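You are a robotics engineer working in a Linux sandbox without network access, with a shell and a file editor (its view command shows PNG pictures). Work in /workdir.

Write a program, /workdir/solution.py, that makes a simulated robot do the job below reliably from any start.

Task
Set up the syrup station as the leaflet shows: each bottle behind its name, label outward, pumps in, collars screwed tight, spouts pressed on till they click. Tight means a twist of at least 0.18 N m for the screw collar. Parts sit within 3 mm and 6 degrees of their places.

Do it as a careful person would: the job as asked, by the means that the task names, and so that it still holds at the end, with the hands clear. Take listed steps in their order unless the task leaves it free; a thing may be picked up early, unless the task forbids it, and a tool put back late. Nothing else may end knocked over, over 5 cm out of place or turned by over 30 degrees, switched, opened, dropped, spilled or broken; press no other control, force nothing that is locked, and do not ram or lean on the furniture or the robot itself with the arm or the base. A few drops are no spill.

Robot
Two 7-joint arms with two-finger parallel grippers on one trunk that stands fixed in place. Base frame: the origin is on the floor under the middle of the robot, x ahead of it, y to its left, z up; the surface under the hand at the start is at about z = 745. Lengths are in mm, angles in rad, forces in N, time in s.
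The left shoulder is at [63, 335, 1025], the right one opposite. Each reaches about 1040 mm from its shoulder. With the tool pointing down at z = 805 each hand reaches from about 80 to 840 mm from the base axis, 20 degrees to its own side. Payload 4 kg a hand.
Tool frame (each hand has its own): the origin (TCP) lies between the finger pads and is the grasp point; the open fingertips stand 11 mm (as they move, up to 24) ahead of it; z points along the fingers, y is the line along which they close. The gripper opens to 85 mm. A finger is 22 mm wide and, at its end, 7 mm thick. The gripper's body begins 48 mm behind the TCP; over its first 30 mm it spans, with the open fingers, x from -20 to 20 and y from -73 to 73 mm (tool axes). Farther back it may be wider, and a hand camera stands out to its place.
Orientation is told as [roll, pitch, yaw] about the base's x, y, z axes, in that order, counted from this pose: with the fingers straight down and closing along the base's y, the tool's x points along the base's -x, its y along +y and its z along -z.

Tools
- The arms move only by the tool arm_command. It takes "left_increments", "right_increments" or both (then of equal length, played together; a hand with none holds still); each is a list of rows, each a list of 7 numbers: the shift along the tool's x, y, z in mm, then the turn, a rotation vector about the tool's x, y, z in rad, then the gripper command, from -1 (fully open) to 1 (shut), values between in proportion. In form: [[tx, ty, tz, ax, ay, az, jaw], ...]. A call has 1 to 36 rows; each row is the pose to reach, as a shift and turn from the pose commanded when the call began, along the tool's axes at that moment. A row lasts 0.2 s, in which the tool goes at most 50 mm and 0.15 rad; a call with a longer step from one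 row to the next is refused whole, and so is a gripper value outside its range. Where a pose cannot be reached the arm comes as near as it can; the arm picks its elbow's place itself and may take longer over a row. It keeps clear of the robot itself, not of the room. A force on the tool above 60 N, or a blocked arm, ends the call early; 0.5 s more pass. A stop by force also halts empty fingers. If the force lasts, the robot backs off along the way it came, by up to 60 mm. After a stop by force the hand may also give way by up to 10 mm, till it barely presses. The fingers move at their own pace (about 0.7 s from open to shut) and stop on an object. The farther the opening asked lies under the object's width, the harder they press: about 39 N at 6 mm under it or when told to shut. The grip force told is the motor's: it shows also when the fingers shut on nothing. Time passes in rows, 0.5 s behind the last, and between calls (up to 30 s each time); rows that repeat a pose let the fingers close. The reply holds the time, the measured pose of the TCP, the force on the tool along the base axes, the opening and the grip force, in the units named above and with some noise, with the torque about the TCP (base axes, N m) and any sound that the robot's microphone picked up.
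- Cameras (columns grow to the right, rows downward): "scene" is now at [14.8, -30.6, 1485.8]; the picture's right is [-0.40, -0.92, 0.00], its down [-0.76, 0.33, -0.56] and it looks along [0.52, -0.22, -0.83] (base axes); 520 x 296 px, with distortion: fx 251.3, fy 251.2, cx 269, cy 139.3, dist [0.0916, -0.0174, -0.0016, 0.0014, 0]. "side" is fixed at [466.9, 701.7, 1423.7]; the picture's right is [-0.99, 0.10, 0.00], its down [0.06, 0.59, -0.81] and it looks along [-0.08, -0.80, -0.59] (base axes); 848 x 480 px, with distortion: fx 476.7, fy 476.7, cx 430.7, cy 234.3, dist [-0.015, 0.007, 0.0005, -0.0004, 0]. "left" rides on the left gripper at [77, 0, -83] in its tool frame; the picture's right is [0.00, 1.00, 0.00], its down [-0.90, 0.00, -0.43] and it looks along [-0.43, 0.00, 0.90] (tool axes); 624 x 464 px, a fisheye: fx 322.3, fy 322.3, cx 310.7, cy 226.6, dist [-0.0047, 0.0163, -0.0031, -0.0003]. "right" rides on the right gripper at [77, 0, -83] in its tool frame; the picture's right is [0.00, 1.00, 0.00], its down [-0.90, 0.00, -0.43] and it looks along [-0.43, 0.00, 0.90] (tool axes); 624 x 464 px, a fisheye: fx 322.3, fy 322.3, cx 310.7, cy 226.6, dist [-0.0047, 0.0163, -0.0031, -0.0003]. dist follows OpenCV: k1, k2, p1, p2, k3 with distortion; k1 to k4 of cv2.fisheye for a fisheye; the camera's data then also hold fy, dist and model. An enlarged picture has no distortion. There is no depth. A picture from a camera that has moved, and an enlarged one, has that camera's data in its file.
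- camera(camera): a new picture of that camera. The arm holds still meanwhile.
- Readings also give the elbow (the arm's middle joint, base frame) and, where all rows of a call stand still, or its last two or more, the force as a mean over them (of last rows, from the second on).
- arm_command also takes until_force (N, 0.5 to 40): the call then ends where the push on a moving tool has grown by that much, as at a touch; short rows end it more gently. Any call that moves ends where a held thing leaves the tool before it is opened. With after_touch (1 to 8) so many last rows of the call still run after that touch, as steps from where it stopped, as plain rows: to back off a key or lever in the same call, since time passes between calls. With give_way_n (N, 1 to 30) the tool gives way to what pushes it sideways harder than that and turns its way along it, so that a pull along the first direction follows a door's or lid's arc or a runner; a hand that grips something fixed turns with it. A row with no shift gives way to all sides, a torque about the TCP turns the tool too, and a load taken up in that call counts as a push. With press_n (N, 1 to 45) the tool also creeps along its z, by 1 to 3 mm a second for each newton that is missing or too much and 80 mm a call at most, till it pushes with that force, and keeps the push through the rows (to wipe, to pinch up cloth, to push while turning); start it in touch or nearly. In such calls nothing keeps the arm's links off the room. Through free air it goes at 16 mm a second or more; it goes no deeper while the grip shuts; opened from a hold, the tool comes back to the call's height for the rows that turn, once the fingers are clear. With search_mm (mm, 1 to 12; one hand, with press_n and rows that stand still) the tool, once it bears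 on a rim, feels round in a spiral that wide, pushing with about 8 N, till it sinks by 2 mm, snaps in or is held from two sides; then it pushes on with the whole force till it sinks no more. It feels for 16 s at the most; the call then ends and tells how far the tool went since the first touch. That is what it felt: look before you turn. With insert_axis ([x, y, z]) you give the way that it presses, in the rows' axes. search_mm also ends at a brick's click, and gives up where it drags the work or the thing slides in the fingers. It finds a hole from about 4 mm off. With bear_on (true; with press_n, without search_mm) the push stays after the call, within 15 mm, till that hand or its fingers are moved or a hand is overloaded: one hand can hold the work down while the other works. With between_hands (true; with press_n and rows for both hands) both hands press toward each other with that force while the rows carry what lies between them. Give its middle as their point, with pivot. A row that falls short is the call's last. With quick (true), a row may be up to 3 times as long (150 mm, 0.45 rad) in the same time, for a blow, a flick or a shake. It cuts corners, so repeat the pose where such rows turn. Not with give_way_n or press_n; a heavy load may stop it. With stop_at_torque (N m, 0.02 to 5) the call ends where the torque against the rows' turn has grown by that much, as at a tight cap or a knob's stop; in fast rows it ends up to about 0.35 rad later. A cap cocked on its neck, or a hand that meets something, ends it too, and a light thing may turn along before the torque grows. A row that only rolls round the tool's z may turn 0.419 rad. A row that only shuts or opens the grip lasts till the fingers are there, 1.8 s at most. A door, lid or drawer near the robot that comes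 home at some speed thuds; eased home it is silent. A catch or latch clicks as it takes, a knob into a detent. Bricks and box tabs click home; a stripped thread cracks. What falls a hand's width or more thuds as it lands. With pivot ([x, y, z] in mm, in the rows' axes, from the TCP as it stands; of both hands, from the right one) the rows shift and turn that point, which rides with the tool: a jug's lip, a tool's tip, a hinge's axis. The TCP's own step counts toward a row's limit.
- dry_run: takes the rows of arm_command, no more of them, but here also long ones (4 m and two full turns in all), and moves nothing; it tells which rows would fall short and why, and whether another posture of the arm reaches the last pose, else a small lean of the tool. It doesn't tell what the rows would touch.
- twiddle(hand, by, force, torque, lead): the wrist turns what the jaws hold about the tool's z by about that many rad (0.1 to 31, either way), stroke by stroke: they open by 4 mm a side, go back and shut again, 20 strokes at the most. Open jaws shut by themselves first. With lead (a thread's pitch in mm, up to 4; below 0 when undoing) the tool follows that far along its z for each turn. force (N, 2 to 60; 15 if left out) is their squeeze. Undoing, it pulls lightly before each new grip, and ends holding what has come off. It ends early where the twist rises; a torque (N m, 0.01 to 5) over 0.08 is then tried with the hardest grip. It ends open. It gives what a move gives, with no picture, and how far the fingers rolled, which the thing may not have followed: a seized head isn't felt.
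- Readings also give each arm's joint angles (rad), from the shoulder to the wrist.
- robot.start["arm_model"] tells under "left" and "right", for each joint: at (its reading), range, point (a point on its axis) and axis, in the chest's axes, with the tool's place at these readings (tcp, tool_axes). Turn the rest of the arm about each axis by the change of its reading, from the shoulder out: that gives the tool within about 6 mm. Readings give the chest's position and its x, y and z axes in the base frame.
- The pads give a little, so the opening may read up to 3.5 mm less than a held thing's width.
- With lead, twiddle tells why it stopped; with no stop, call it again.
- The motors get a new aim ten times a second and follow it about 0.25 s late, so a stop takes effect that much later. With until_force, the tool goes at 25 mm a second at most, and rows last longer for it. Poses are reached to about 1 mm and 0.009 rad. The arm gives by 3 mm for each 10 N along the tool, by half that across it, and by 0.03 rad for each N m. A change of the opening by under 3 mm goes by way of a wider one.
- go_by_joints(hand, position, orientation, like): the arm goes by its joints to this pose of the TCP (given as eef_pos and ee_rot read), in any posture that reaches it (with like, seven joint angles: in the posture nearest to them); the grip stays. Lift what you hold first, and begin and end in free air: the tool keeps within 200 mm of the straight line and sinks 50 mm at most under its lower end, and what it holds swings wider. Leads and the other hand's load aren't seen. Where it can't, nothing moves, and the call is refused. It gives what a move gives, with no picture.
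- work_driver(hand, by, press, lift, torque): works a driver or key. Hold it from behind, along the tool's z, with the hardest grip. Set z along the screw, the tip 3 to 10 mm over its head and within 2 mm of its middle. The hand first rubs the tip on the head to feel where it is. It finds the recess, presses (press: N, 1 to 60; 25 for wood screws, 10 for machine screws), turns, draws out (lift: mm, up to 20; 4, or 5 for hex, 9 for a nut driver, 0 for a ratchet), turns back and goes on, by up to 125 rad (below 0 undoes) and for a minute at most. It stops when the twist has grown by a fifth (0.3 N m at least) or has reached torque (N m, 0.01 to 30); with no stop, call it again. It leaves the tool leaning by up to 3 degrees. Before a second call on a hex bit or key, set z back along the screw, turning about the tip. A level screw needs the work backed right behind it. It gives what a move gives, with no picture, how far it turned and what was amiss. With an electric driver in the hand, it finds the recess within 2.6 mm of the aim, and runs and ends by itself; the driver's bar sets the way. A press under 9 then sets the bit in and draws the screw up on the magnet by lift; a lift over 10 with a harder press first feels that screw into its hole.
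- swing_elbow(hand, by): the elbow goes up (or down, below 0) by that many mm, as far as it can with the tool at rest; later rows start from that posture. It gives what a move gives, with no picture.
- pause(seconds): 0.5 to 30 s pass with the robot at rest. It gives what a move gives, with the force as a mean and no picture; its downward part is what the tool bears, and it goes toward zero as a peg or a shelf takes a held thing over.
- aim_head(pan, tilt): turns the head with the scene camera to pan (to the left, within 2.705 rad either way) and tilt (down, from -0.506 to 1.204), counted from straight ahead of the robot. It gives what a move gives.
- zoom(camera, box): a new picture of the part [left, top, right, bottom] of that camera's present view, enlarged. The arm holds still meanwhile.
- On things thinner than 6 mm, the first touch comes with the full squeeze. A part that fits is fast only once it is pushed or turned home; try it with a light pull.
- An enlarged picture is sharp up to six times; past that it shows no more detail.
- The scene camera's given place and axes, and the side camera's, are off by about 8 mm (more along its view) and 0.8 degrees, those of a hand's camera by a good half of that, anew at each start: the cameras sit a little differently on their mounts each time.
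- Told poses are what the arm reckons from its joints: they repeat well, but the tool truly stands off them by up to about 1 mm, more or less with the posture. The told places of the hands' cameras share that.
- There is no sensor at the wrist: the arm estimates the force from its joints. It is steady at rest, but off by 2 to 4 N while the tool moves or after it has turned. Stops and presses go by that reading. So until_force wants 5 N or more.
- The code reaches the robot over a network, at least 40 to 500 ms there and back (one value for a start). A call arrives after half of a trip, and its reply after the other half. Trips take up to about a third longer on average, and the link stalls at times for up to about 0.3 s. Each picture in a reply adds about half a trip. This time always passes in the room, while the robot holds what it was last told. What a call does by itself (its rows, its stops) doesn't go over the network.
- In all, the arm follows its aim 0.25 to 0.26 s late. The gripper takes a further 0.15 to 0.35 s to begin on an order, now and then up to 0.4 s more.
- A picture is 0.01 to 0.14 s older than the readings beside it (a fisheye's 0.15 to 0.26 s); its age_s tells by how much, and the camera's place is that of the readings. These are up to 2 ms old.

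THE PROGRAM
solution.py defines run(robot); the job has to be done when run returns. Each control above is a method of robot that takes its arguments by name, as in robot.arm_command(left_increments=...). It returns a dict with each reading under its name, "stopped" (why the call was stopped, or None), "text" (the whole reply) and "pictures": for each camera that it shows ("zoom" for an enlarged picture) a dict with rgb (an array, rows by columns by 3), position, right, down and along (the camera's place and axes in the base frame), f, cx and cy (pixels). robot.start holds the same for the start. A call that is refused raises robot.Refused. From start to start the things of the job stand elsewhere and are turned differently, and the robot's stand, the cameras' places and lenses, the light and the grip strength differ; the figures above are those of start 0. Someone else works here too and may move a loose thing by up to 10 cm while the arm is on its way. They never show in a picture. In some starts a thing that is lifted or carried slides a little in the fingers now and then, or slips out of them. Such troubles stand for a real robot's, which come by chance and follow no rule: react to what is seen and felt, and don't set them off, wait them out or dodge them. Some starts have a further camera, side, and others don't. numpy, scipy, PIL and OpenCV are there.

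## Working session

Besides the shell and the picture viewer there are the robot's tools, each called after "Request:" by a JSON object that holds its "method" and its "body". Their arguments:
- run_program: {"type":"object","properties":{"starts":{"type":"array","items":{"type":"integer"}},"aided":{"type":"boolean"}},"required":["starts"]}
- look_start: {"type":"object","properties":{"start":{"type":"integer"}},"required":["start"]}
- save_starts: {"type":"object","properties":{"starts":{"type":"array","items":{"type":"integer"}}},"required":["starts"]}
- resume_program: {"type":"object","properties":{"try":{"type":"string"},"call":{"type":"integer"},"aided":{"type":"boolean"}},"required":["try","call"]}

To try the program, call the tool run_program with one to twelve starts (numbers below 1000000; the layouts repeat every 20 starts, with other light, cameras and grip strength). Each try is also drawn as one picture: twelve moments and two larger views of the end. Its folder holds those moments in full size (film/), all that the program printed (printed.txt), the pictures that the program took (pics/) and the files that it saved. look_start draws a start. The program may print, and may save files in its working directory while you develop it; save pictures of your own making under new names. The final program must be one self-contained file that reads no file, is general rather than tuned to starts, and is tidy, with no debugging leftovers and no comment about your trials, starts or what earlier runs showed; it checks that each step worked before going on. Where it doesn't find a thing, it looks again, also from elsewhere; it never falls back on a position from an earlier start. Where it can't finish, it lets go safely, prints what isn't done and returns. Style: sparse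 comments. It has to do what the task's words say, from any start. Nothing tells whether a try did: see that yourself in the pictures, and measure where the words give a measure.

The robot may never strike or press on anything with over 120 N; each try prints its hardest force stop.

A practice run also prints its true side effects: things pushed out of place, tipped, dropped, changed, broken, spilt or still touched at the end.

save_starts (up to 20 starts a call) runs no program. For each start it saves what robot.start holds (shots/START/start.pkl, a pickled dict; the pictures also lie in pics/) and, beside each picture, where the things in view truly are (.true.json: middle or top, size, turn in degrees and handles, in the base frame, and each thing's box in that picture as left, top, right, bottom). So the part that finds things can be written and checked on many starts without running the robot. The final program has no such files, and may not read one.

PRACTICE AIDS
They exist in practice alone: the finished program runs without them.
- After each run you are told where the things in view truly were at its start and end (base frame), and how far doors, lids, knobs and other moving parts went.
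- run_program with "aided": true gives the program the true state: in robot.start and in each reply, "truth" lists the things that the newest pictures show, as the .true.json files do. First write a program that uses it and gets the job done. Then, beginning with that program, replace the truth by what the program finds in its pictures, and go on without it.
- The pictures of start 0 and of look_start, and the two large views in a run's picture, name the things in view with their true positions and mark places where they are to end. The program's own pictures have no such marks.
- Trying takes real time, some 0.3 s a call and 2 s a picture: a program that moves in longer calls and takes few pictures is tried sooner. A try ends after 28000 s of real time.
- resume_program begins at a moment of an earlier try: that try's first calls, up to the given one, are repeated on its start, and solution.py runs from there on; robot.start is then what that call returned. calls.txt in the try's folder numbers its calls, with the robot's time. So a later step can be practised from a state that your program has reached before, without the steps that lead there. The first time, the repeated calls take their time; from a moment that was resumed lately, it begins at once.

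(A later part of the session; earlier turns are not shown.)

View /workdir/runs/034_start203/film.png

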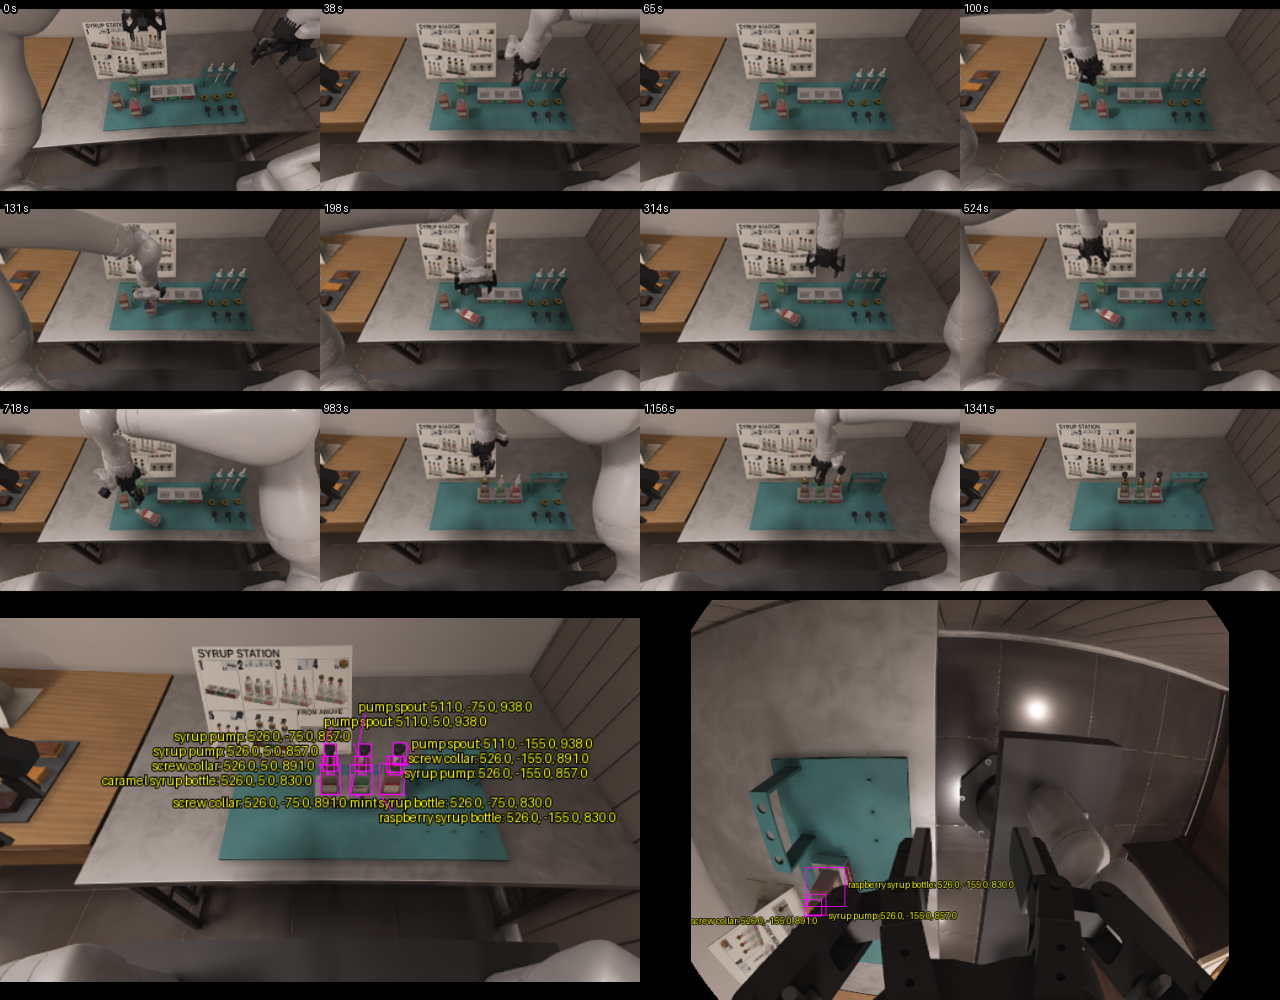

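View /workdir/runs/034_start201/film.png

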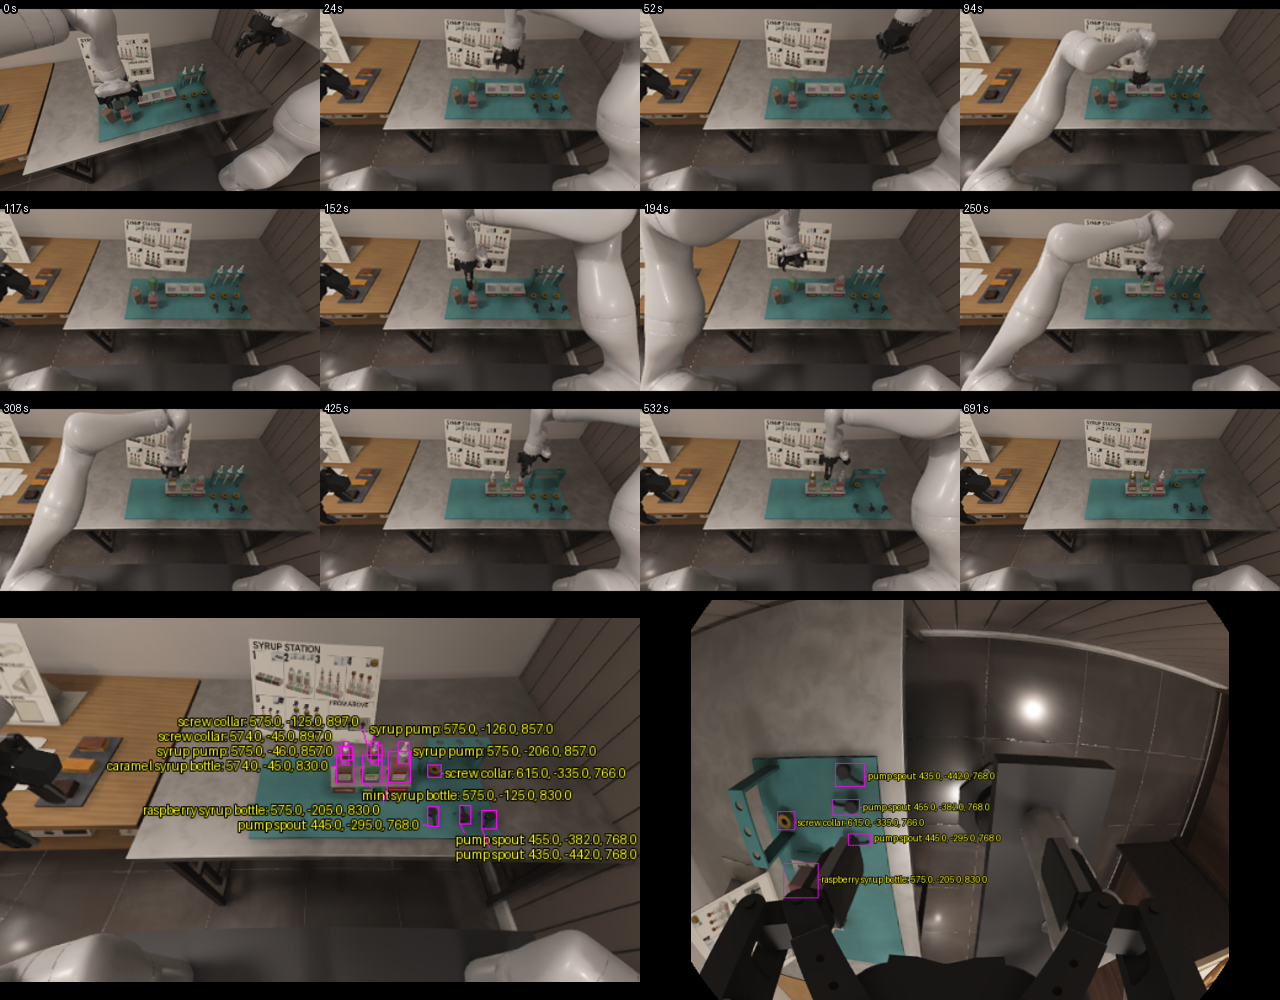

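```bash
cd /workdir && cat src/f_job.py
```

```text
SURE_TWIST = 0.18 + 0.03  # what is asked, and a margin for the noise of the reading
THREAD_PITCH, THREAD_LENGTH, STROKE = 3.0, 6.8, 3.75
ROLLS = (2.4, 0.9, 3.9)


class Job:
    def __init__(self, robot):
        self.link = Link(robot)
        self.arms = [Arm(self.link, side) for side in ("left", "right")]
        self.arms[1].other, self.arms[0].other = self.arms
        self.arm = self.scene = self.names = self.head_view = self.head_caddy = None
        self.load = self.hold = self.held_gap = None
        self.last_seen, self.tried_grips, self.vain_hunts = {}, [], 0

    # Getting about

    def travel(self, arm, goal, by_joints=False):
        obstacles, level = (self.scene.obstacles(), self.scene.level) if self.scene else (Obstacles([]), TABLE_GUESS)
        skin = hand_skin(round(arm.opening), 14)
        legs = route(arm, arm.aim, goal, skin, obstacles, level, False)
        if legs is None:
            arm.move(retreat(arm, skin, obstacles, level), stride=12)
            raise Setback(f"there is no clear way for the {arm.side} hand")
        stops = [arm.aim] + [leg[-1] for leg in legs]
        if aloft := [k for k, pose in enumerate(stops) if apply(pose, skin)[:, 2].min() > level + 205]:
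            k = aloft[0 if by_joints else -1]
            arm.move(*legs[:k])
            legs = [] if by_joints and arm.unwind(goal) else legs[k:]
            if abs(arm.reading("joint angles")[2]) > 0.4:
                arm.unwind(arm.aim)
        arm.move(*legs)

    def way(self, arm, start, goal, load, hold, width):
        """The legs by which to carry a load, or None. A tight spot is left backwards, as the hand came in."""
        cloud = np.vstack([hand_skin(round(width), 14), apply(hold, load.kind.skin)])
        onward = goal @ inverse(hold), cloud, self.scene.obstacles(load), self.scene.level, True
        if (legs := route(arm, start, *onward)) is not None:
            return legs
        out = [shift(z=draw_of(load.kind, start @ hold)) @ start @ shift(z=-back) for back in (0, HOVER)]
        return (legs := route(arm, out[-1], *onward)) and [out, *legs]

    def park(self, arm):
        if norm(arm.aim[:3, 3] - arm.rest) > 10:
            self.travel(arm, tool_pose(arm.rest, 1.6), by_joints=True)

    def use(self, arm):
        if self.arm not in (None, arm):
            self.park(self.arm)
        self.arm = arm
        if arm.caddy is not None:
            self.scene.rebase(arm.caddy)

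    def nearer_arm(self, point):
        ready = [arm for arm in self.arms if arm.caddy is not None]
        return min(ready, key=lambda arm: max(norm((point - arm.shoulder)[:2]), 600) - (arm is self.arm))

    def stand_over(self, target, distance, roll, lean=0.0):
        """Brings the hand's camera to look at a target from above everything; tells whether it could."""
        arm, obstacles = self.arm, self.scene.obstacles()
        bearing = heading(target - arm.shoulder)
        for more, back in itertools.product(np.arange(0, 0.9, 0.05), (0, 25, 50)):
            tilt = (lean + more) * np.array([np.sin(bearing), -np.cos(bearing)])
            pose = arm.viewpoint(target, distance + back, bearing + roll, tilt)
            skin = apply(pose, hand_skin(85, 14))
            if arm.strain(pose) < 0.8 and skin[:, 2].min() > self.scene.level + 180 and obstacles.gaps(skin).min() > 15:
                self.travel(arm, pose)
                arm.grip(85)
                return True
        return False

    # Looking

    def find_station(self):
        for arm in self.arms:
            self.park(arm)
        for pan, tilt in ((0, 0.95), (-0.3, 0.85), (0.3, 0.85), (0, 1.15), (-0.7, 0.9), (0.7, 0.9), (0, 0.6)):
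            self.link.call("aim_head", pan=pan, tilt=tilt)
            self.head_view = View(self.link.call("camera", camera="scene")["pictures"]["scene"])
            if found := find_station(self.head_view):
                view = self.look_from_head(apply(found[0], grid(50, *found[1] / 2 + 90, 0)))
                found = find_station(view) or found
                self.head_caddy = spot_caddy(view, found[2])
                if self.head_caddy is not None and (names := read_plates(view, self.head_caddy)):
                    self.scene, self.names = Scene(*found), names
                    return
        raise Setback("the caddy and its names were not found")

    def look_from_head(self, points):
        reply = self.link.call("zoom", camera="scene", box=self.head_view.box_around(points))
        return View(reply["pictures"]["zoom"], white=self.head_view.white)

    def calibrate(self, arm):
        """Learns from the caddy how a hand's camera sits, and where the caddy is for that arm."""
        self.use(arm)
        scene, sightings, whites, wide = self.scene, [], [], []
        stands = ((0.8, 0.5, 300), (2.4, 0.0, 260), (4.0, 0.25, 260), (3.2, 0.1, 280), (1.6, 0.3, 280), (0.8, 0.1, 260))
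        for roll, lean, distance in stands:
            if len(sightings) < 3 and self.stand_over(apply(scene.caddy, 36 * UP), distance, roll, lean):
                view = arm.look(around(apply(scene.caddy, CADDY_TOP[0].corners), 32))
                wide.append(arm.look())
                if (seen := spot_caddy(view, scene.caddy)) is not None:
                    sightings.append((matches(CADDY_TOP[:1], seen, view, 1.0), view))
                    metal = apply(seen, list(itertools.product((-33, 0, 33), (-113, -40, 40, 113), [36])))
                    whites.append(unit(np.median(sample(view.rgb, view.project(metal)[None])[0], axis=0)))
        if len(sightings) < 3:
            raise Setback(f"the {arm.side} hand's camera did not find the caddy")
        arm.lens.white = np.mean(whites, axis=0) / np.mean(whites)
        caddy, arm.fix = calibrate(sightings, scene.caddy, arm.mount, 10)
        scene.rebase(caddy)
        for view in wide:
            view.pose, view.white = view.told @ arm.fix, arm.lens.white
        scene.update(wide, BOTTLES + [PUMP], 0.6)
        arm.caddy, arm.fix = calibrate(sightings, shift(z=self.touch_caddy()) @ caddy, arm.mount, 0.2)
        scene.rebase(arm.caddy)
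        self.hunt([PUMP])

    def touch_caddy(self):
        """How much higher than thought the caddy's top is felt."""
        arm, obstacles = self.arm, self.scene.obstacles()
        poses = [self.scene.caddy @ tool_pose([0, y, 36 + finger_reach(0)], yaw)
                 for y in (-40, 40) for yaw in np.radians(range(0, 360, 45))]
        touch = min(poses, key=lambda pose: effort(arm, shift(z=4) @ pose, 0, 20, obstacles)
                    + 0.1 * norm((pose - arm.aim)[:3, 0]) + 0.001 * arm.posture(pose)[0])
        arm.grip(0)
        self.travel(arm, shift(z=20) @ touch)
        arm.feel(shift(z=-8) @ touch, 7, stride=2.0)
        felt = arm.pose[2, 3] - touch[2, 3]
        arm.move(shift(z=30) @ touch)
        if abs(felt) > 6:
            raise Setback("the caddy was not felt where it was seen")
        return felt

    def hunt(self, kinds):
        """Looks over the board, from several sides, till no thing of these kinds is missing."""
        scene, sides = self.scene, (-1, 1, 0) if kinds[0] in BOTTLES else (1, -1, 0)
        middle = apply(turn(z=2.4 * self.vain_hunts), [60 * bool(self.vain_hunts), 0, 20])
        middle[2] += 0.6 * RACK_HEIGHT * (PUMP in kinds and len(scene.rack_holes) < PUMP.count)
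        centres = [self.last_seen[kind] for kind in kinds if kind in self.last_seen and scene.missing(kind)]
        centres += [apply(scene.board, middle + [0, side * 0.62 * scene.half[1], 0]) for side in sides]
        for centre in centres:
            views = []
            for roll in ROLLS:
                if not any(scene.missing(kind) for kind in kinds):
                    return
                self.use(self.nearer_arm(centre))
                if self.stand_over(centre, 320, roll):
                    views.append(self.arm.look(around(centre, 250)))
                    scene.update(views, KINDS, 0.5 + 0.1 * bool(self.last_seen))
            for kind in filter(scene.missing, kinds):
                scene.find_seated(kind, views)
                if scene.missing(kind) and len(views) > 1:
                    scene.find_fallen(kind, views, centre)
        self.vain_hunts += 1

    def relocate(self, thing, reach=12):
        """Looks closely at a thing; tells whether it is still there."""
        views = self.scene.screened([self.arm.look(around(apply(thing.pose, thing.kind.skin), 6 + reach))], thing)
        score, pose = fit_near(thing.kind, thing.pose, views, reach)
        if score > 0.5:
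            thing.label_known &= apart(pose, thing.pose) < 7
            thing.pose = pose
            if thing.kind is COLLAR and thing.pocket is None and shows_mouth(pose, views):
                thing.pose = pose @ shift(z=18) @ turn(x=PI)
                raise Setback("the collar stands upside down")
        return score > 0.5

    def lose(self, thing):
        if thing in self.scene.things:
            self.scene.things.remove(thing)
        self.last_seen[thing.kind] = np.r_[thing.pose[:2, 3], self.scene.level + 20]

    def faces_front(self, thing):
        return abs(heading((inverse(self.scene.caddy) @ thing.pose)[:3, 0])) < np.radians(4.5)

    def read_label(self, bottle):
        """Turns a bottle's frame so that x points to its label."""
        unseen = np.ones(4, bool)
        self.use(self.nearer_arm(bottle.mark))
        arm, rolls = self.arm, list(np.arange(0.5, 4.9, 0.4))
        bearing = heading(bottle.mark - arm.shoulder)

        def target(roll):
            return bottle.mark - 65 * np.array([np.cos(bearing + roll), np.sin(bearing + roll), 0])

        def promise(roll):
            eye = apply(arm.viewpoint(target(roll), 220, bearing + roll), arm.mount[:3, 3])
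            x, y, _ = unit(eye - bottle.mark) @ bottle.pose[:3, :3]
            return ramp(np.array([x, y, -x, -y]), 0.25, 0.35) @ unseen - 0.1 * abs(roll - arm.posture(arm.aim)[2])

        for _ in range(5):
            roll = max(rolls, key=promise)
            rolls.remove(roll)
            if not self.stand_over(target(roll), 220, roll):
                continue
            view, = self.scene.screened([arm.look(around(apply(bottle.pose, bottle.kind.skin), 20))], bottle)
            score, pose = fit_near(bottle.kind, bottle.pose, [view])
            if score < 0.45 or apart(pose, bottle.pose) > 9:
                break
            bottle.pose = pose
            amounts = print_on_faces(pose, view)
            unseen &= np.isnan(amounts)
            labelled = np.nan_to_num(amounts) > PRINTED
            if labelled.any() or unseen.sum() == 1:
                face = np.nanargmax(amounts) if labelled.any() else unseen.argmax()
                bottle.pose, bottle.label_known = pose @ turn(z=face * PI / 2), True
                return
        self.lose(bottle)
        raise Setback(f"the label of the {bottle.kind.name} was not seen")

    def inspect(self, things):
        """With the hands clear, looks whether labels or nozzles face the front; in doubt, from near by."""
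        scene = self.scene
        if things[0].kind is SPOUT and self.link.clicks < 3:
            for thing in things:
                thing.pocket = None
            raise Setback("one was heard to come loose")
        self.park(self.arm)
        poses = [self.head_caddy @ inverse(scene.caddy) @ thing.pose for thing in things]
        view = self.look_from_head(around([apply(pose, t.kind.skin) for pose, t in zip(poses, things)], 25))
        for thing, pose in zip(things, poses):
            score, pose = fit_near(thing.kind, pose, [view.behind([(self.head_caddy, CADDY)])])
            if thing.kind is SPOUT:
                sure = score > 0.5 and pose[:3, 0] @ self.head_caddy[:3, 0] > np.cos(np.radians(4.5))
            else:
                sure = print_on_faces(pose, view)[0] > PRINTED
            if not sure:
                self.check_fitted(thing, afresh=True)
            thing.proven = True

    def check_fitted(self, thing, afresh=False):
        seen = not afresh and self.relocate(thing, 5)
        for roll in ROLLS:
            if not seen:
                self.use(self.nearer_arm(thing.mark))
                seen = self.stand_over(thing.mark, 200, roll) and self.relocate(thing, 5)
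        if not seen:
            self.lose(thing)
            raise Setback(f"the {thing.kind.name} is not seen in its place")
        if afresh and thing.kind in BOTTLES:
            self.read_label(thing)
        if thing.kind.symmetry and not self.faces_front(thing):
            thing.pocket = None
            raise Setback(f"the {thing.kind.name} does not face the front")

    # Handling

    def dislike(self, arm, pick):
        failures = sum(np.exp(-((pick - tool)[:3, :3] ** 2).sum() / 0.3) for tool in self.tried_grips
                       if apart(pick, tool) < 30)
        return 2 * failures + (0.05 * norm((pick - arm.aim)[:3, 0]) if arm is self.arm else 0.5)

    def plan(self, thing, goals, spare=False):
        """(arm, hold, width, goal in the caddy's frame) for the easiest move to one of the goals, or None."""
        options = grasps(self.arms, thing, goals, spare, self.scene.obstacles(thing), self.dislike) if goals else []
        for arm, hold, width, goal in itertools.islice(options, 6):
            above = shift(z=draw_of(thing.kind, goal) if spare else thing.kind.plunge) @ goal
            if self.way(arm, thing.pose @ inverse(hold), above, thing, hold, width):
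                return arm, hold, width, inverse(self.scene.caddy) @ goal
        return None

    def take(self, thing, arm, hold, width):
        kind = thing.kind
        self.use(arm)
        arm.grip(min(arm.opening, width + SPARE))
        self.tried_grips.append(thing.pose @ inverse(hold))
        self.travel(arm, thing.pose @ inverse(hold) @ shift(z=-HOVER))
        arm.grip(width + SPARE)
        self.scene.update([arm.look()], KINDS, 0.62)
        if thing not in self.scene.things or not self.relocate(thing):
            self.lose(thing)
            raise Setback(f"the {kind.name} is no longer where it was")
        if kind in BOTTLES and (not thing.label_known or any(map(self.scene.missing, BOTTLES))):
            raise Setback("a bottle has been moved")
        pick = thing.pose @ inverse(hold)
        if self.scene.obstacles(thing).gaps(apply(pick, hand_skin(width + SPARE, 8))).min() < 0:
            raise Setback(f"there is no room for the fingers beside the {kind.name}")
        arm.feel(pick, 12)
        if apart(arm.pose, pick) < 3:
            arm.grip(0)
        if arm.opening > 0 or abs(arm.gap - width) > 3:
            self.let_go(width)
            self.lose(thing)
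            raise Setback(f"the fingers did not close on the {kind.name}")
        self.load, self.hold, self.held_gap = thing, inverse(arm.pose) @ thing.pose, arm.gap
        if kind is SPOUT and thing.pose[2, 3] > self.scene.level + 150:  # a pull alone would lift the bottle
            arm.move(thing.pose @ turn(z=0.2) @ inverse(self.hold), arm.aim)

    def let_go(self, width):
        arm = self.arm
        arm.grip(min(85, max(width + SPARE, arm.gap + 6 * (arm.opening == 0))))
        self.load = None
        arm.move(arm.aim @ shift(z=-HOVER), stride=25)

    def check_load(self):
        """Looks how the load sits in the fingers; tells how far it has slid."""
        arm, kind, before = self.arm, self.load.kind, self.hold
        self.load.pose = arm.pose @ before
        if arm.gap < self.held_gap - 3:
            arm.play([arm.aim] * 3)
        if arm.gap < 3:
            raise Setback(f"the {kind.name} slipped out")
        guess = before
        if arm.gap < self.held_gap - 3:  # it has slid down to a thinner part
            guess = before @ shift(z=kind.grip_floor + 10 - kind.skin[:, 2].max())
        skin = apply(arm.pose @ guess, kind.skin)
        view = arm.look(around(skin, 12))
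        if view.behind([(self.scene.caddy, self.scene.rack())]).sees(skin).sum() < 0.6 * view.sees(skin).sum():
            return 0
        score, hold = fit_held(kind, arm.pose, arm.gap, guess, view)
        if score < 0.4 or apply(hold, kind.skin)[:, 2].min() > finger_reach(arm.gap) - 4:
            raise Setback(f"the {kind.name} sits badly in the fingers")
        self.hold, self.held_gap, self.load.pose = hold, arm.gap, arm.pose @ hold
        return norm(apply(hold, kind.skin) - apply(before, kind.skin)).max()

    def carry(self, goal):
        arm = self.arm
        for _ in range(5):
            legs = self.way(arm, arm.aim, goal, self.load, self.hold, self.held_gap)
            if legs is None:
                break
            for leg in legs:
                arm.move(leg, stride=24)
                if self.check_load() > 4:
                    break
            else:
                return
        raise Setback(f"the {self.load.kind.name} could not be carried to its place")

    def insert(self, seat, pocket):
        """Lowers the load onto its seat, feeling about for the way in, and lets go."""
        arm, thing, kind = self.arm, self.load, self.load.kind
        base = self.scene.fitted(BOTTLES if kind is PUMP else [PUMP], pocket)
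        if base:
            self.relocate(base, 5)
            neck = self.scene.fitted(BOTTLES, pocket) if kind is COLLAR else base
            seat = pose_of([*(base.pose + neck.pose)[:2, 3] / 2, seat[2, 3]], seat[:3, :3])
        step = 2.0 if kind in BOTTLES else 1.3
        tries = [0j] + [k * step * np.exp(2.4j * n) for k in (1, 2) for n in range(1, 5 * k + 1)]
        for aside in tries:
            goal = shift(aside.real, aside.imag) @ seat @ inverse(self.hold)
            arm.move(shift(z=arm.aim[2, 3] - goal[2, 3]) @ goal, stride=10)
            clicks = self.link.clicks
            arm.feel(shift(z=-7) @ goal, 12 if kind in (COLLAR, SPOUT) else 8, stride=3 if aside else 5)
            high = arm.pose[2, 3] - goal[2, 3]
            if abs(arm.gap - self.held_gap) > 3:
                self.let_go(self.held_gap)
                self.lose(thing)
                raise Setback(f"the {kind.name} slipped")
            if self.link.clicks > clicks if kind is SPOUT else high < (3 if kind is COLLAR else 6):
                break
            arm.move(shift(z=max(high + 6, 16 * (kind is SPOUT))) @ goal, stride=10)
            self.check_load()
        else:
            raise Setback(f"the {kind.name} did not go into its place")
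        thing.pose, thing.pocket, thing.proven = seat, pocket, False
        self.let_go(self.held_gap)

    def put_down(self, rest=None):
        """Sets the load down in the open or, failing that, where it is."""
        arm, thing = self.arm, self.load
        if rest is None and abs(arm.gap - self.held_gap) < 3:
            obstacles, least = self.scene.obstacles(thing), np.inf
            for cost, pose in spun(thing.kind, self.scene.rests(thing)):
                cost += effort(arm, pose @ inverse(self.hold), round(arm.gap), 20, obstacles)
                if cost < least:
                    least, rest = cost, pose
        if rest is not None:
            with suppress(Setback):
                self.carry(shift(z=draw_of(thing.kind, rest)) @ rest)
        if arm.gap > 3:
            lowest = apply(arm.aim @ self.hold, thing.kind.skin)[:, 2].min()
            arm.feel(shift(z=self.scene.level - 2 - lowest) @ arm.aim, 6)
        thing.pose = arm.pose @ self.hold
        self.lose(thing)
        self.let_go(self.held_gap)

    def relay(self, thing, seat):
        """Moves a thing that cannot go straight to its seat into the open, better turned; tells whether it could."""
        rests, pose = [], thing.pose
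        for cost, thing.pose in self.scene.rests(thing):
            if tilt_of(thing.pose) > 1 and self.plan(thing, [(0, seat)]):
                rests.append((2, thing.pose))
            elif thing.kind is not PUMP:
                rests.append((cost, thing.pose))
        thing.pose = pose
        if plan := self.plan(thing, rests, spare=True):
            self.take(thing, *plan[:3])
            self.put_down(self.scene.caddy @ plan[3])
        return plan is not None

    def install(self, wanted):
        """Fits one of the wanted (kind, pocket)."""
        scene = self.scene
        self.hunt(list(dict(wanted)))
        pairs = [(thing, pocket) for kind, pocket in wanted for thing in scene.loose(kind) if scene.free(pocket, thing)]
        if wanted[0][0] not in BOTTLES:
            pairs.sort(key=lambda pair: apart(pair[0].pose, scene.caddy) - 1000 * tilt_of(pair[0].pose))
        for thing, pocket in pairs:
            if thing.kind in BOTTLES and not thing.label_known:
                self.read_label(thing)
            if plan := self.plan(thing, [(0, scene.seat(thing.kind, pocket))]):
                self.take(thing, *plan[:3])
                self.carry(shift(z=thing.kind.plunge) @ scene.caddy @ plan[3])
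                self.insert(scene.caddy @ plan[3], pocket)
                self.check_fitted(thing)
                return
        if not any(self.relay(thing, scene.seat(thing.kind, pocket)) for thing, pocket in dict(pairs).items()):
            for thing in dict(pairs):
                self.lose(thing)
            raise Impasse("it cannot be reached" if pairs else "it was not found")

    # Screwing

    def collar_depth(self, collar):
        """Looks how far a collar is down its thread."""
        views = self.scene.screened([self.arm.look(around(collar.mark, 35))], collar)
        poses = [shift(z=z) @ collar.pose for z in range(-8, 13, 2)]
        found = search(COLLAR.solids, COLLAR.tint, poses, grid(0.7, 4, 4, 0), views, 0.6)
        score, pose = best_fit(COLLAR.solids, found[:3], views, ANYHOW[:3])
        if score < 0.45:
            raise Setback("the collar is not seen on its bottle")
        collar.pose = pose
        return self.scene.level + COLLAR.seat - pose[2, 3]

    def roll(self, angle, sink, step):
        shares = np.linspace(0, 1, int(abs(angle) / step) + 2)[1:]
        rows = [self.arm.aim @ shift(z=share * sink) @ turn(z=share * angle) for share in shares]
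        if trouble := self.arm.play(rows + rows[-1:]):
            raise Setback(f"the {self.arm.side} wrist was stopped: {trouble}")

    def stroke(self, angle, sink):
        """Grips the collar, turns it and opens; gives the twist that it bore."""
        arm = self.arm
        arm.grip(0)
        if abs(arm.gap - COLLAR.width) > 3:
            raise Setback("the fingers did not close on the collar")
        if arm.reading("grip_force") > 36:  # the pads are to slip before the thread could strip
            arm.grip(COLLAR.width - 8)
        self.roll(angle, sink, 0.22)
        borne = arm.reading("ft_torque")[2]
        arm.grip(COLLAR.width + SPARE)
        return borne - arm.reading("ft_torque")[2]

    def screw(self, collar):
        self.use(self.nearer_arm(collar.mark))
        arm, proofs = self.arm, []

        def stance(lift):
            height = lift + 1.5 + finger_reach(COLLAR.width)
            return tool_pose(collar.pose[:3, 3] + height * UP, heading(collar.mark - arm.shoulder) + 0.6 + STROKE)

        arm.grip(COLLAR.width + SPARE)
        self.travel(arm, stance(60))
        to_go = max(0, THREAD_LENGTH - self.collar_depth(collar))
        arm.feel(stance(0), 12)
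        try:
            for count in range(12):
                angle = STROKE if to_go > 0 else 2.4 - 0.09 * count
                sink = min(to_go, THREAD_PITCH * angle / (2 * PI))
                twist = self.stroke(angle, sink)
                to_go -= sink
                if to_go <= 0 and twist > SURE_TWIST:
                    proofs.append(twist)
                if len(proofs) == 2:
                    break
                self.roll(-angle, 0, 0.3)
        finally:
            self.let_go(COLLAR.width)
        if self.collar_depth(collar) < THREAD_LENGTH - 2 or len(proofs) < 2:
            raise Setback("it is not tight yet")
        print(f"The {self.names[collar.pocket].name}'s collar bore {np.mean(proofs):.2f} N m.")
        collar.proven = True

    # The job

    def steps_left(self):
        """What is still to do, in the leaflet's order, as (words, action)."""
        if self.scene is None:
            return [("set up the station", self.find_station)]
        steps = [(f"measure the caddy with the {arm.side} hand", partial(self.calibrate, arm))
                 for arm in self.arms[::-1] if arm.caddy is None]
        for kinds in (self.names, [PUMP] * 3, [COLLAR] * 3, [SPOUT] * 3):
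            parts = [self.scene.fitted(kinds, k) for k in range(3)]
            names = [f"the {kind.name}" + (kind is not bottle) * f" of the {bottle.name}"
                     for kind, bottle in zip(kinds, self.names)]
            wanted = [(kinds[k], k) for k in ((2, 1, 0) if kinds is self.names else (0, 1, 2)) if not parts[k]]
            steps += [(f"fit {names[k]}", partial(self.install, wanted)) for _, k in wanted]
            unproven = [k for k in (2, 1, 0) if not (parts[k] and parts[k].proven)]
            if COLLAR in kinds:
                steps += [(f"tighten {names[k]}", partial(self.screw, parts[k])) for k in unproven]
            elif PUMP not in kinds and unproven:
                steps.append((f"check the {'spouts' if SPOUT in kinds else 'labels'}", partial(self.inspect, parts)))
        return steps

    def attempt(self, words, action):
        """Tells how much patience the attempt has cost."""
        try:
            action()
        except (Setback, self.link.robot.Refused) as trouble:
            print(f"Could not {words}: {trouble}.")
            return getattr(trouble, "weight", 1)
        return 1

    def work(self):
        spent = Counter()
        while (steps := self.steps_left()) and spent[steps[0][0]] < 10:
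            spent[steps[0][0]] += self.attempt(*steps[0])
            if self.load:
                self.attempt(f"put the {self.load.kind.name} down", self.put_down)
        if self.arm and not self.load:
            self.attempt("draw the hand back", partial(self.park, self.arm))
        return [words for words, _ in steps]


def run(robot):
    left = Job(robot).work()
    print("Not done: " + "; ".join(left) + "." if left else "The syrup station is set up.")
```

```bash
cd /workdir && cat src/e_plan.py src/d_scene.py src/a_parts.py
```

```text
HOVER = 80
SPARE = 12
HEIGHTS = (24, 38, 54, 100, 156, 210, 260)


def route(arm, start, goal, cloud, obstacles, level, loaded):
    """The legs of a clear way, or None. A load is kept low and level, an empty hand high."""
    first, last = arm.yaws(start, goal)
    leans = [complex(*yaw_and_lean(pose)[1]) for pose in (start, goal)]

    def pose_at(corner):
        share = corner[3]
        lean = (1 - share) * leans[0] + share * leans[1] * np.exp(1j * loaded * (first - last))
        lean *= np.exp(1j * loaded * share * (last - first))
        return tool_pose(corner[:3], first + share * (last - first), (lean.real, lean.imag))

    def poses_between(a, b):
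        turning = abs(b[3] - a[3]) * (abs(last - first) + abs(leans[1] - leans[0]))
        count = int(max(norm(np.subtract(b, a)) / 14, turning / 0.12)) + 2
        return (pose_at(corner) for corner in np.linspace(a, b, count))

    @lru_cache(None)
    def gaps_at(corner):
        pose = pose_at(corner)
        return obstacles.gaps(apply(pose, cloud)) if corner in ends or arm.strain(pose) < 2.5 else None

    @lru_cache(None)
    def clear(a, b, least):
        needed = np.minimum(np.minimum(gaps_at(a), gaps_at(b)) - 1.5, 12)
        if a[:2] == b[:2] and a[3] == b[3]:
            needed[needed < -2] = -np.inf  # it is drawn out of a hole
        else:
            needed = np.maximum(needed, least)
        return all(arm.strain(pose) <= worst and (obstacles.gaps(apply(pose, cloud)) >= needed).all()
                   for pose in poses_between(a, b))

    def lifted(pose, height):
        return pose[2, 3] + max(0, level + height - apply(pose, cloud)[:, 2].min())

    ends = (*start[:3, 3], 0), (*goal[:3, 3], 1)
    worst = max(2.5, arm.strain(start))
    out, back = ([(*pose[:2, 3], lifted(pose, height), share) for height in HEIGHTS]
                 for share, pose in enumerate((start, goal)))
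    weights = [1 + height / 70 if loaded else 1 if height > 200 else 12 - height / 30 for height in HEIGHTS]
    ways = [(weight * norm(np.subtract(a, b)[:2]) + a[2] + b[2], (a, b)) for weight, a, b in zip(weights, out, back)]
    for via in grid(45, 225, 360) + (start + goal)[:2, 3] / 2:
        lengths = norm(via - start[:2, 3]), norm(via - goal[:2, 3])
        ways += [(u * lengths[0] + w * lengths[1] + 2 * max(a[2], b[2]) + 120, (a, (*via, *a[2:]), (*via, *b[2:]), b))
                 for u, a in zip(weights, out) for w, b in zip(weights, back)]
    ways.sort()
    for least in (11, 2):
        for _, middle in ways:
            if all(gaps_at(corner) is not None and (gaps_at(corner) >= least).all() for corner in middle):
                legs = [(a, b) for a, b in zip((ends[0], *middle), (*middle, ends[1])) if a != b]
                if all(clear(a, b, least) for a, b in legs):
                    return [list(poses_between(a, b)) for a, b in legs]
    return None


def retreat(arm, cloud, obstacles, level):
    """Short steps that bring a cornered hand up, upright and into the open."""
    def ease(pose):
        crowding = np.maximum(10 - obstacles.gaps(apply(pose, cloud)), 0).sum()
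        return 0.3 * min(pose[2, 3], level + 250) + 30 * tilt_of(pose) - crowding - 5 * min(arm.strain(pose), 4)

    steps = [nudge(step * (8, 8, 8, 0.05, 0.05, 0.05)) for step in grid(1, *[1] * 6) if norm(step) < 1.5]
    poses = [arm.aim]
    for _ in range(14):
        poses.append(max(poses[-1] @ steps, key=ease))
    return poses


@lru_cache
def holds(kind, spare):
    """The ways to hold a part, as (cost, its pose in the tool's frame, width). Spare ones do not serve to fit it."""
    def hold(axis, way, pitch, depth, width):
        tool = axis @ turn(z=np.radians(way)) @ turn(y=pitch) @ pose_of(0, DOWNWARD)
        return inverse(tool @ shift(z=depth - finger_reach(width))), width

    found, pitches = [], np.radians(range(-170, 181, 10))
    for way, pitch, depth in itertools.product(kind.grip_ways, pitches, kind.grip_depths):
        height = kind.grip_floor + depth * abs(np.cos(pitch)) + 11 * abs(np.sin(pitch))
        cost = 0.15 * (kind.grip_depths[0] - depth) + (kind is SPOUT) * 0.5 * abs(np.sin(np.radians(way)))
        found.append((cost, *hold(shift(z=height), way, pitch, depth, kind.width)))
    for (axis, width), way, pitch in itertools.product(kind.spare_grips * spare, range(0, 360, 15), pitches):
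        pose, _ = hold(axis, way, pitch, 4, width)
        if Obstacles([(inverse(pose), hand_solids(width))]).gaps(kind.skin).min() > -0.5:
            found.append((0.5, pose, width))
    return found


def effort(arm, tool, width, lift, obstacles):
    """How awkward it is to grip or let go at a pose; infinite if it cannot be done."""
    strain = max(arm.strain(pose, 12) for pose in (tool, shift(z=lift) @ tool, tool @ shift(z=-HOVER)))
    if strain > 2:
        return np.inf
    gaps = obstacles.FAR
    stages = [(tool @ shift(z=-back), width + SPARE) for back in (0, 12, 30, 55, HOVER)]
    for pose, gap in stages + [(shift(z=z) @ tool, width) for z in (0, lift)]:
        gaps = np.minimum(gaps, obstacles.gaps(apply(pose, hand_skin(gap, 8))))
        if gaps.min() < 1:
            return np.inf
    return strain + 0.1 * np.maximum(8 - np.sort(gaps), 0) @ np.r_[0.5, np.ones(len(gaps) - 1)]


def draw_of(kind, pose):
    """How far a thing must rise from where it rests to be free."""
    if kind in BOTTLES or kind is PUMP and tilt_of(pose) < 0.3:
        return kind.plunge
    return 6 if kind is COLLAR else 20


def spun(kind, goals):
    """The goals, for a round part in every turn about its axis."""
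    return [(cost, goal @ turn(z=spin)) for cost, goal in goals
            for spin in ([0] if kind.symmetry else np.radians(range(0, 360, 15)))]


def grasps(arms, thing, goals, spare, obstacles, dislike):
    """Yields (arm, hold, width, goal) for taking a thing to one of the goals, the easiest first."""
    kind, order, queue, known = thing.kind, itertools.count(), [], {}
    costs, goals = map(np.array, zip(*spun(kind, goals)))
    costs = costs + 0.05 * norm((goals - thing.pose)[:, :3, 0])

    def leaning(poses, hold, most):
        slant = np.arccos(np.clip(-poses[..., 2, :3] @ hold[2, :3], -1, 1))
        return np.where(slant < most, slant + 2 * slant ** 2, np.inf)

    def push(cost, *entry):
        if cost < np.inf:
            heapq.heappush(queue, (cost, next(order), *entry))

    for (cost, hold, width), arm in itertools.product(holds(kind, spare), arms):
        cost += leaning(thing.pose, hold, 1.3) + min(costs + leaning(goals, hold, 1.8))
        push(cost + dislike(arm, thing.pose @ inverse(hold)), "pick", arm, hold, width, None)
    while queue:
        cost, _, stage, arm, hold, width, goal = heapq.heappop(queue)
        if stage == "pick":
            cost += effort(arm, thing.pose @ inverse(hold), width, draw_of(kind, thing.pose), obstacles)
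            placing = costs + leaning(goals, hold, 1.8)
            for more, goal in zip(placing - min(placing), goals):
                push(cost + more, "place", arm, hold, width, goal)
        elif stage == "place":
            place = goal @ inverse(hold)
            key = arm, width, place.round(2).tobytes()
            if key not in known:
                known[key] = effort(arm, place, width, draw_of(kind, goal) if spare else kind.plunge, obstacles)
            push(cost + known[key], "ready", arm, hold, width, goal)
        else:
            yield arm, hold, width, goal


class Obstacles:
    FAR = 20.0

    def __init__(self, bodies):
        solids = [(pose, solid) for pose, solids in bodies for solid in solids if solid.faces is None]
        self.solids = [(inverse(pose), solid) for pose, solid in solids]
        corners = [apply(pose, solid.corners) for pose, solid in solids]
        self.low = np.reshape([c.min(0) for c in corners], (-1, 3)) - self.FAR
        self.high = np.reshape([c.max(0) for c in corners], (-1, 3)) + self.FAR

    def gaps(self, points):
        """How near the points come to each solid."""
        gaps = np.full(len(self.solids), self.FAR)
        columns = np.ascontiguousarray(points.T)
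        for i in np.flatnonzero(((self.low < columns.max(1)) & (self.high > columns.min(1))).all(1)):
            near = ((columns > self.low[i, :, None]) & (columns < self.high[i, :, None])).all(0)
            if near.any():
                back, solid = self.solids[i]
                gaps[i] = min(self.FAR, solid.distance(apply(back, points[near])).min())
        return gaps


class Scene:
    """What is known of the workplace."""

    def __init__(self, board, size, caddy):
        self.board, self.half, self.caddy = board, size / 2, caddy
        self.things, self.rack_holes, self.pegs = [], [], []
        self.rearmost = (0, 0)

    @property
    def level(self):
        return self.caddy[2, 3]

    def rebase(self, caddy):
        change = caddy @ inverse(self.caddy)
        self.board, self.caddy = change @ self.board, caddy
        for thing in self.things:
            thing.pose = change @ thing.pose

    def loose(self, kind):
        return [thing for thing in self.things if thing.kind is kind and thing.pocket is None]

    def fitted(self, kinds, pocket):
        return next((thing for thing in self.things if thing.kind in kinds and thing.pocket == pocket), None)

    def missing(self, kind):
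        return kind.count - sum(thing.kind is kind for thing in self.things)

    def seat(self, kind, pocket):
        return self.caddy @ shift(0, POCKETS[pocket], kind.seat)

    def free(self, pocket, thing):
        seat = self.seat(thing.kind, pocket)
        return all(apart(other.pose, seat) > 10 for other in self.things if other.pocket is None and other is not thing)

    def rack(self):
        if not self.rack_holes:
            return []
        x, y = np.array(self.rack_holes).T
        doubt = max(0, RACK_SPAN - np.ptp(y))
        across, ends = np.median(x) + [-21, 21], (y.min() - 32 - doubt, y.max() + 32 + doubt)
        return [box(across, ends, (RACK_HEIGHT - 10, RACK_HEIGHT)),
                box(across, (ends[0], y.min() - 20), (0, RACK_HEIGHT)),
                box(across, (y.max() + 20, ends[1]), (0, RACK_HEIGHT))]

    def bodies(self, but=None):
        return [(self.caddy, CADDY + self.rack())] + [
            (thing.pose, thing.kind.solids) for thing in self.things if thing is not but]

    def ground(self):
        x, y = self.half
        return [box((-x, x), (-y, y), (-60, 0)), box((-900, x + 60), (-900, 900), (-90, -BOARD_THICKNESS))]

    def obstacles(self, but=None):
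        """The bodies and the ground. The room behind and beside counts as taken, but where a thing has lain."""
        (x, y), (rear, bay) = self.half, self.rearmost
        room = self.ground() + [box((-900, 900), (side * (y + 280), side * 1200), (-100, 900)) for side in (-1, 1)]
        for front, sides in ((-x, (-900, bay - 90)), (min(-x, rear - 50), (bay - 90, bay + 90)), (-x, (bay + 90, 900))):
            room.append(Solid([(front - back, side, z) for side in sides
                               for back, z in ((10, -12), (130, 265), (500, 265), (500, -12))]))
        return Obstacles(self.bodies(but) + [(self.board, room)])

    def rests(self, thing):
        """The poses in which a thing can be set down in the open, each with a cost."""
        kind, others = thing.kind, [other for other in self.things if other is not thing]
        taken = [apply(self.caddy, np.vstack([skin_of(CADDY + self.rack(), 20), *self.pegs]))]
        taken = np.vstack(taken + [apply(other.pose, other.kind.skin) for other in others])
        places = apply(self.board, level_grid(20, *self.half - 60))
        room = norm((places[:, :, None] - taken)[..., :2]).min(-1)
        found = [(0, self.caddy @ shift(*hole, RACK_HEIGHT)) for hole in self.rack_holes if kind is PUMP]
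        found = [(cost, pose) for cost, pose in found if all(apart(pose, other.pose) > 20 for other in others)]
        for place, lean, yaw in itertools.product(peaks_of(room, places, 5, 45)[:5], kind.rests, range(0, 360, 30)):
            pose = turn(z=np.radians(yaw)) @ turn(*np.radians(lean))
            skin = apply(pose, kind.skin)
            pose = shift(*place - np.r_[skin[:, :2].mean(0), skin[:, 2].min() - 3]) @ pose
            if norm((apply(pose, kind.skin[::5])[:, None] - taken)[..., :2]).min() > 25:
                found.append((6 * tilt_of(pose), pose))
        return found

    def screened(self, views, but=None):
        return [view.behind(self.bodies(but)) for view in views]

    def update(self, views, kinds, needed):
        """Forgets loose things that are gone and finds missing ones that stand upright."""
        for thing in list(self.things):
            share = colour_share(thing.kind, thing.pose, self.screened(views, thing))
            if thing.pocket is None and share is not None and share < 0.15 and tilt_of(thing.pose) < 0.2:
                self.things.remove(thing)
        for kind in kinds:
            if self.missing(kind):
                self.find_upright(kind, self.screened(views), needed)

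    def find_upright(self, kind, views, needed):
        height = RACK_HEIGHT if kind is PUMP else 0
        points, fits = apply(self.board, level_grid(3, *self.half + 6) + (height + kind.mark) * UP), []
        for place in spots(kind, views, points, 3)[:kind.count + 3]:
            near = [view for view in views if view.scale(place) > 0.65]
            score, pose = fit_upright(kind, place - kind.mark * UP, near)
            if score > needed and (colour_share(kind, pose, near) or 0) > 0.5:
                fits.append((score, pose))
        for _, pose in sorted(fits, key=lambda fit: -fit[0]):
            if self.add(kind, pose):
                place = apply(inverse(self.caddy), pose[:3, 3])
                if kind is PUMP:
                    self.rack_holes.append(place[:2])
                elif kind is SPOUT:
                    self.pegs.append(place)

    def find_seated(self, kind, views):
        """Finds a thing that has dropped onto a seat. One with a front stays loose, to be fitted anew."""
        for pocket in range(3):
            if not self.fitted(BOTTLES if kind in BOTTLES else [kind], pocket):
                seat, screened = self.seat(kind, pocket), self.screened(views)
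                score, pose = fit_near(kind, seat, screened, 3)
                if score > 0.65 and apart(pose, seat) < 5 and (colour_share(kind, pose, views) or 0) > 0.6:
                    if (thing := self.add(kind, pose)) and not kind.symmetry:
                        thing.pocket = pocket

    def find_fallen(self, kind, views, centre):
        bodies, views = Obstacles(self.bodies()), self.screened(views)
        places = [place for place in lumps(kind, views, np.r_[centre[:2], self.level])
                  if bodies.gaps(place[None]).min() > 2 and sum(view.sees(place[None])[0] for view in views) > 1
                  and apply(inverse(self.board), place)[0] < self.half[0] + 45]
        bearers = Obstacles(self.bodies() + [(self.board, self.ground())])
        tries, bar = (8, 0.8) if kind is PUMP else (3, 0.68)  # any two straight edges look like a pump
        fits = [(partial(fit_lying, level=self.level), 0.6)] * bool(kind.lies) + [(fit_fallen, bar)]
        for (fit, needed), place in itertools.product(fits, places[:tries]):
            score, pose = fit(kind, place, views)
            if needed - 0.15 < score < needed:
                score, pose = fit(kind, apply(pose, kind.mark * UP), views)
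            if score < needed or kind.lies and (colour_share(kind, pose, views) or 0) < 0.6:
                continue
            if kind is COLLAR and tilt_of(pose) < 0.35 and abs(pose[2, 3] - self.level) < 8:
                pose = shift(*pose[:2, 3], self.level)
            skin = apply(pose, kind.skin)
            height = skin[:, 2].min() - self.level
            borne = bearers.gaps(skin).min() > -7 and bearers.gaps(skin[kind.skin[:, 2] > -60]).min() < 5
            if borne and self.add(kind, shift(z=-height * (-7 < height < 4)) @ pose):
                return

    def add(self, kind, pose):
        if not self.missing(kind) or any(apart(pose, t.pose) < 15 for t in self.things if t.kind is kind):
            return None
        self.things.append(Thing(kind, pose))
        self.rearmost = min(self.rearmost, tuple(apply(inverse(self.board), self.things[-1].mark)[:2]))
        return self.things[-1]


def ramp(value, zero, one):
    return np.clip((value - zero) / (one - zero), 0, 1)


# Colour tests take the three channels of View.colour.

def is_teal(light, red, blue):
    return ramp(red, -0.1, -0.2) * ramp(blue - red, 0.08, 0.16)


def is_plain(light, red, blue):
    return ramp(abs(red), 0.24, 0.1) * ramp(abs(blue), 0.18, 0.08)


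def is_white(light, red, blue):
    return is_plain(light, red, blue) * ramp(light, 0.4, 0.85)


def is_black(light, red, blue):
    return is_plain(light, red, blue) * ramp(light, 1.0, 0.7)


def is_gold(light, red, blue):
    return ramp(red - 2 * blue, 0.3, 0.65) * ramp(blue, -0.15, -0.3)


def is_green(light, red, blue):
    return ramp(red, 0.0, -0.15) * ramp(blue, -0.08, -0.18)


def is_brown(light, red, blue):
    return ramp(red, 0.0, 0.15) * ramp(blue, -0.03, -0.09) * ramp(blue, -0.4, -0.28)


def is_red(light, red, blue):
    return ramp(red, 0.08, 0.28) * ramp(blue, -0.09, -0.04)


@dataclass(eq=False)
class Kind:
    """A part's origin lies on its axis where it bears on its seat; x points to its label or nozzle."""
    name: str
    tint: object
    solids: list
    count: int
    mark: float  # the height at which its colour shows best
    symmetry: int  # the turns that give the same outline; 0 if it is round
    width: float  # where it is gripped
    grip_floor: float  # how far down the fingertips come
    grip_depths: tuple
    grip_ways: tuple  # degrees
    seat: float  # its place above the caddy's foot
    plunge: float  # how far above that it is lined up
    spare_grips: tuple = ()  # (axis, width) of more round places by which to pick it up
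    rests: tuple = ((0, 0),)  # the leans about x and y, in degrees, in which it can be set down
    lies: tuple = ()  # the tilts and spins, in degrees, in which it comes to rest after a fall

    @cached_property
    def skin(self):
        return skin_of(self.solids, 5)

    @property
    def top(self):
        return [solid for solid in self.solids if solid.middle[2] > 0]


CADDY = [box((-40, 40), (-120, 120), (0, 36))]
POCKETS = (-80, 0, 80)
CADDY_TOP = [Solid([(x, y, 36) for x in (-40, 40) for y in (-120, 120)], UP)] + [
    Solid(square(27, 36) + [0, y, 0], UP) for y in POCKETS]
BOARD_THICKNESS, RACK_HEIGHT, RACK_SPAN = 12, 126, 110

GLASS = [Solid(np.vstack([square(22.5, 0, 8), square(24, 1.6, 8), square(24, 97, 8), square(14, 110, 6)]), clear=True),
         lathe((13.4, 110), (13.4, 130), clear=True),
         Solid(square(22, 90, 7.3), UP), Solid(ring(13.4, 130), UP), Solid(ring(11.4, 130), UP)]
BOTTLES = [
    Kind(f"{name} bottle", tint, GLASS, count=1, mark=80, symmetry=4, width=48, grip_floor=69, grip_depths=(14,),
         grip_ways=(0, 90, 180, 270), seat=8, plunge=44)
    for name, tint in (("mint", is_green), ("caramel", is_brown), ("raspberry", is_red))]
PUMP = Kind("pump", is_white,
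            [lathe((13.1, 0), (13.1, 1.8)), lathe((7.5, 1.8), (7.5, 18.6), (4, 21.6)),
             lathe((4, 21), (4, 41), (3, 42)), Solid(ring(3, 42), UP),
             lathe((9.3, 0), (9.3, -34), (3, -40), count=16), lathe((3, -40), (3, -118), count=12)],
            count=3, mark=4, symmetry=0, width=15, grip_floor=3.8, grip_depths=(8, 4),
            grip_ways=tuple(range(0, 360, 15)), seat=138, plunge=134,
            spare_grips=((shift(z=-17), 18.6),), rests=((0, 85),))
COLLAR = Kind("collar", is_gold,
              [lathe((17.9, 0), (17.9, 18)), Solid(ring(8.4, 18), UP), Solid(ring(17.9, 18), UP),
               Solid(ring(15.4, 0), -UP)],
              count=3, mark=16, symmetry=0, width=36, grip_floor=2, grip_depths=(8,),
              grip_ways=tuple(range(0, 360, 5)), seat=131.5, plunge=82,
              spare_grips=((shift(z=4), 36),), rests=((0, 0), (0, 90)), lies=((0, 0), (90, 0), (180, 0)))
SPOUT = Kind("spout", is_black,
             [lathe((14, 13.7), (14, 20), (12, 22)), lathe((9.8, 0), (9.8, 14)), Solid(ring(12, 22), UP),
              rod((10, 0, 18.4), (34.2, 0, 17.8), 3.5), rod((34.2, 0, 17.8), (40, 0, 12.2), 3.4)],
             count=3, mark=17, symmetry=1, width=28, grip_floor=8, grip_depths=(9, 6),
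             grip_ways=(11, -11, 169, 191, 34, -34, 146, 214), seat=170, plunge=38,
             spare_grips=((shift(27, 0, 18) @ turn(y=PI / 2), 7), (shift(z=2), 19.6), (shift(z=10), 28)),
             rests=((0, 0), (15, 0), (-15, 0), (75, 0), (-75, 0), (105, 0), (-105, 0), (17, -86), (-17, -86)),
             lies=((0, 0), (19, 0), (180, 0), *((72.5, spin) for spin in range(70, 300, 20))))
KINDS = BOTTLES + [PUMP, COLLAR, SPOUT]


@dataclass(eq=False)
class Thing:
    kind: Kind
    pose: np.ndarray
    pocket: object = None  # set once it is fitted
    label_known: bool = False
    proven: bool = False  # its place or its tightness has been checked

    @property
    def mark(self):
        return apply(self.pose, [0, 0, self.kind.mark])
```

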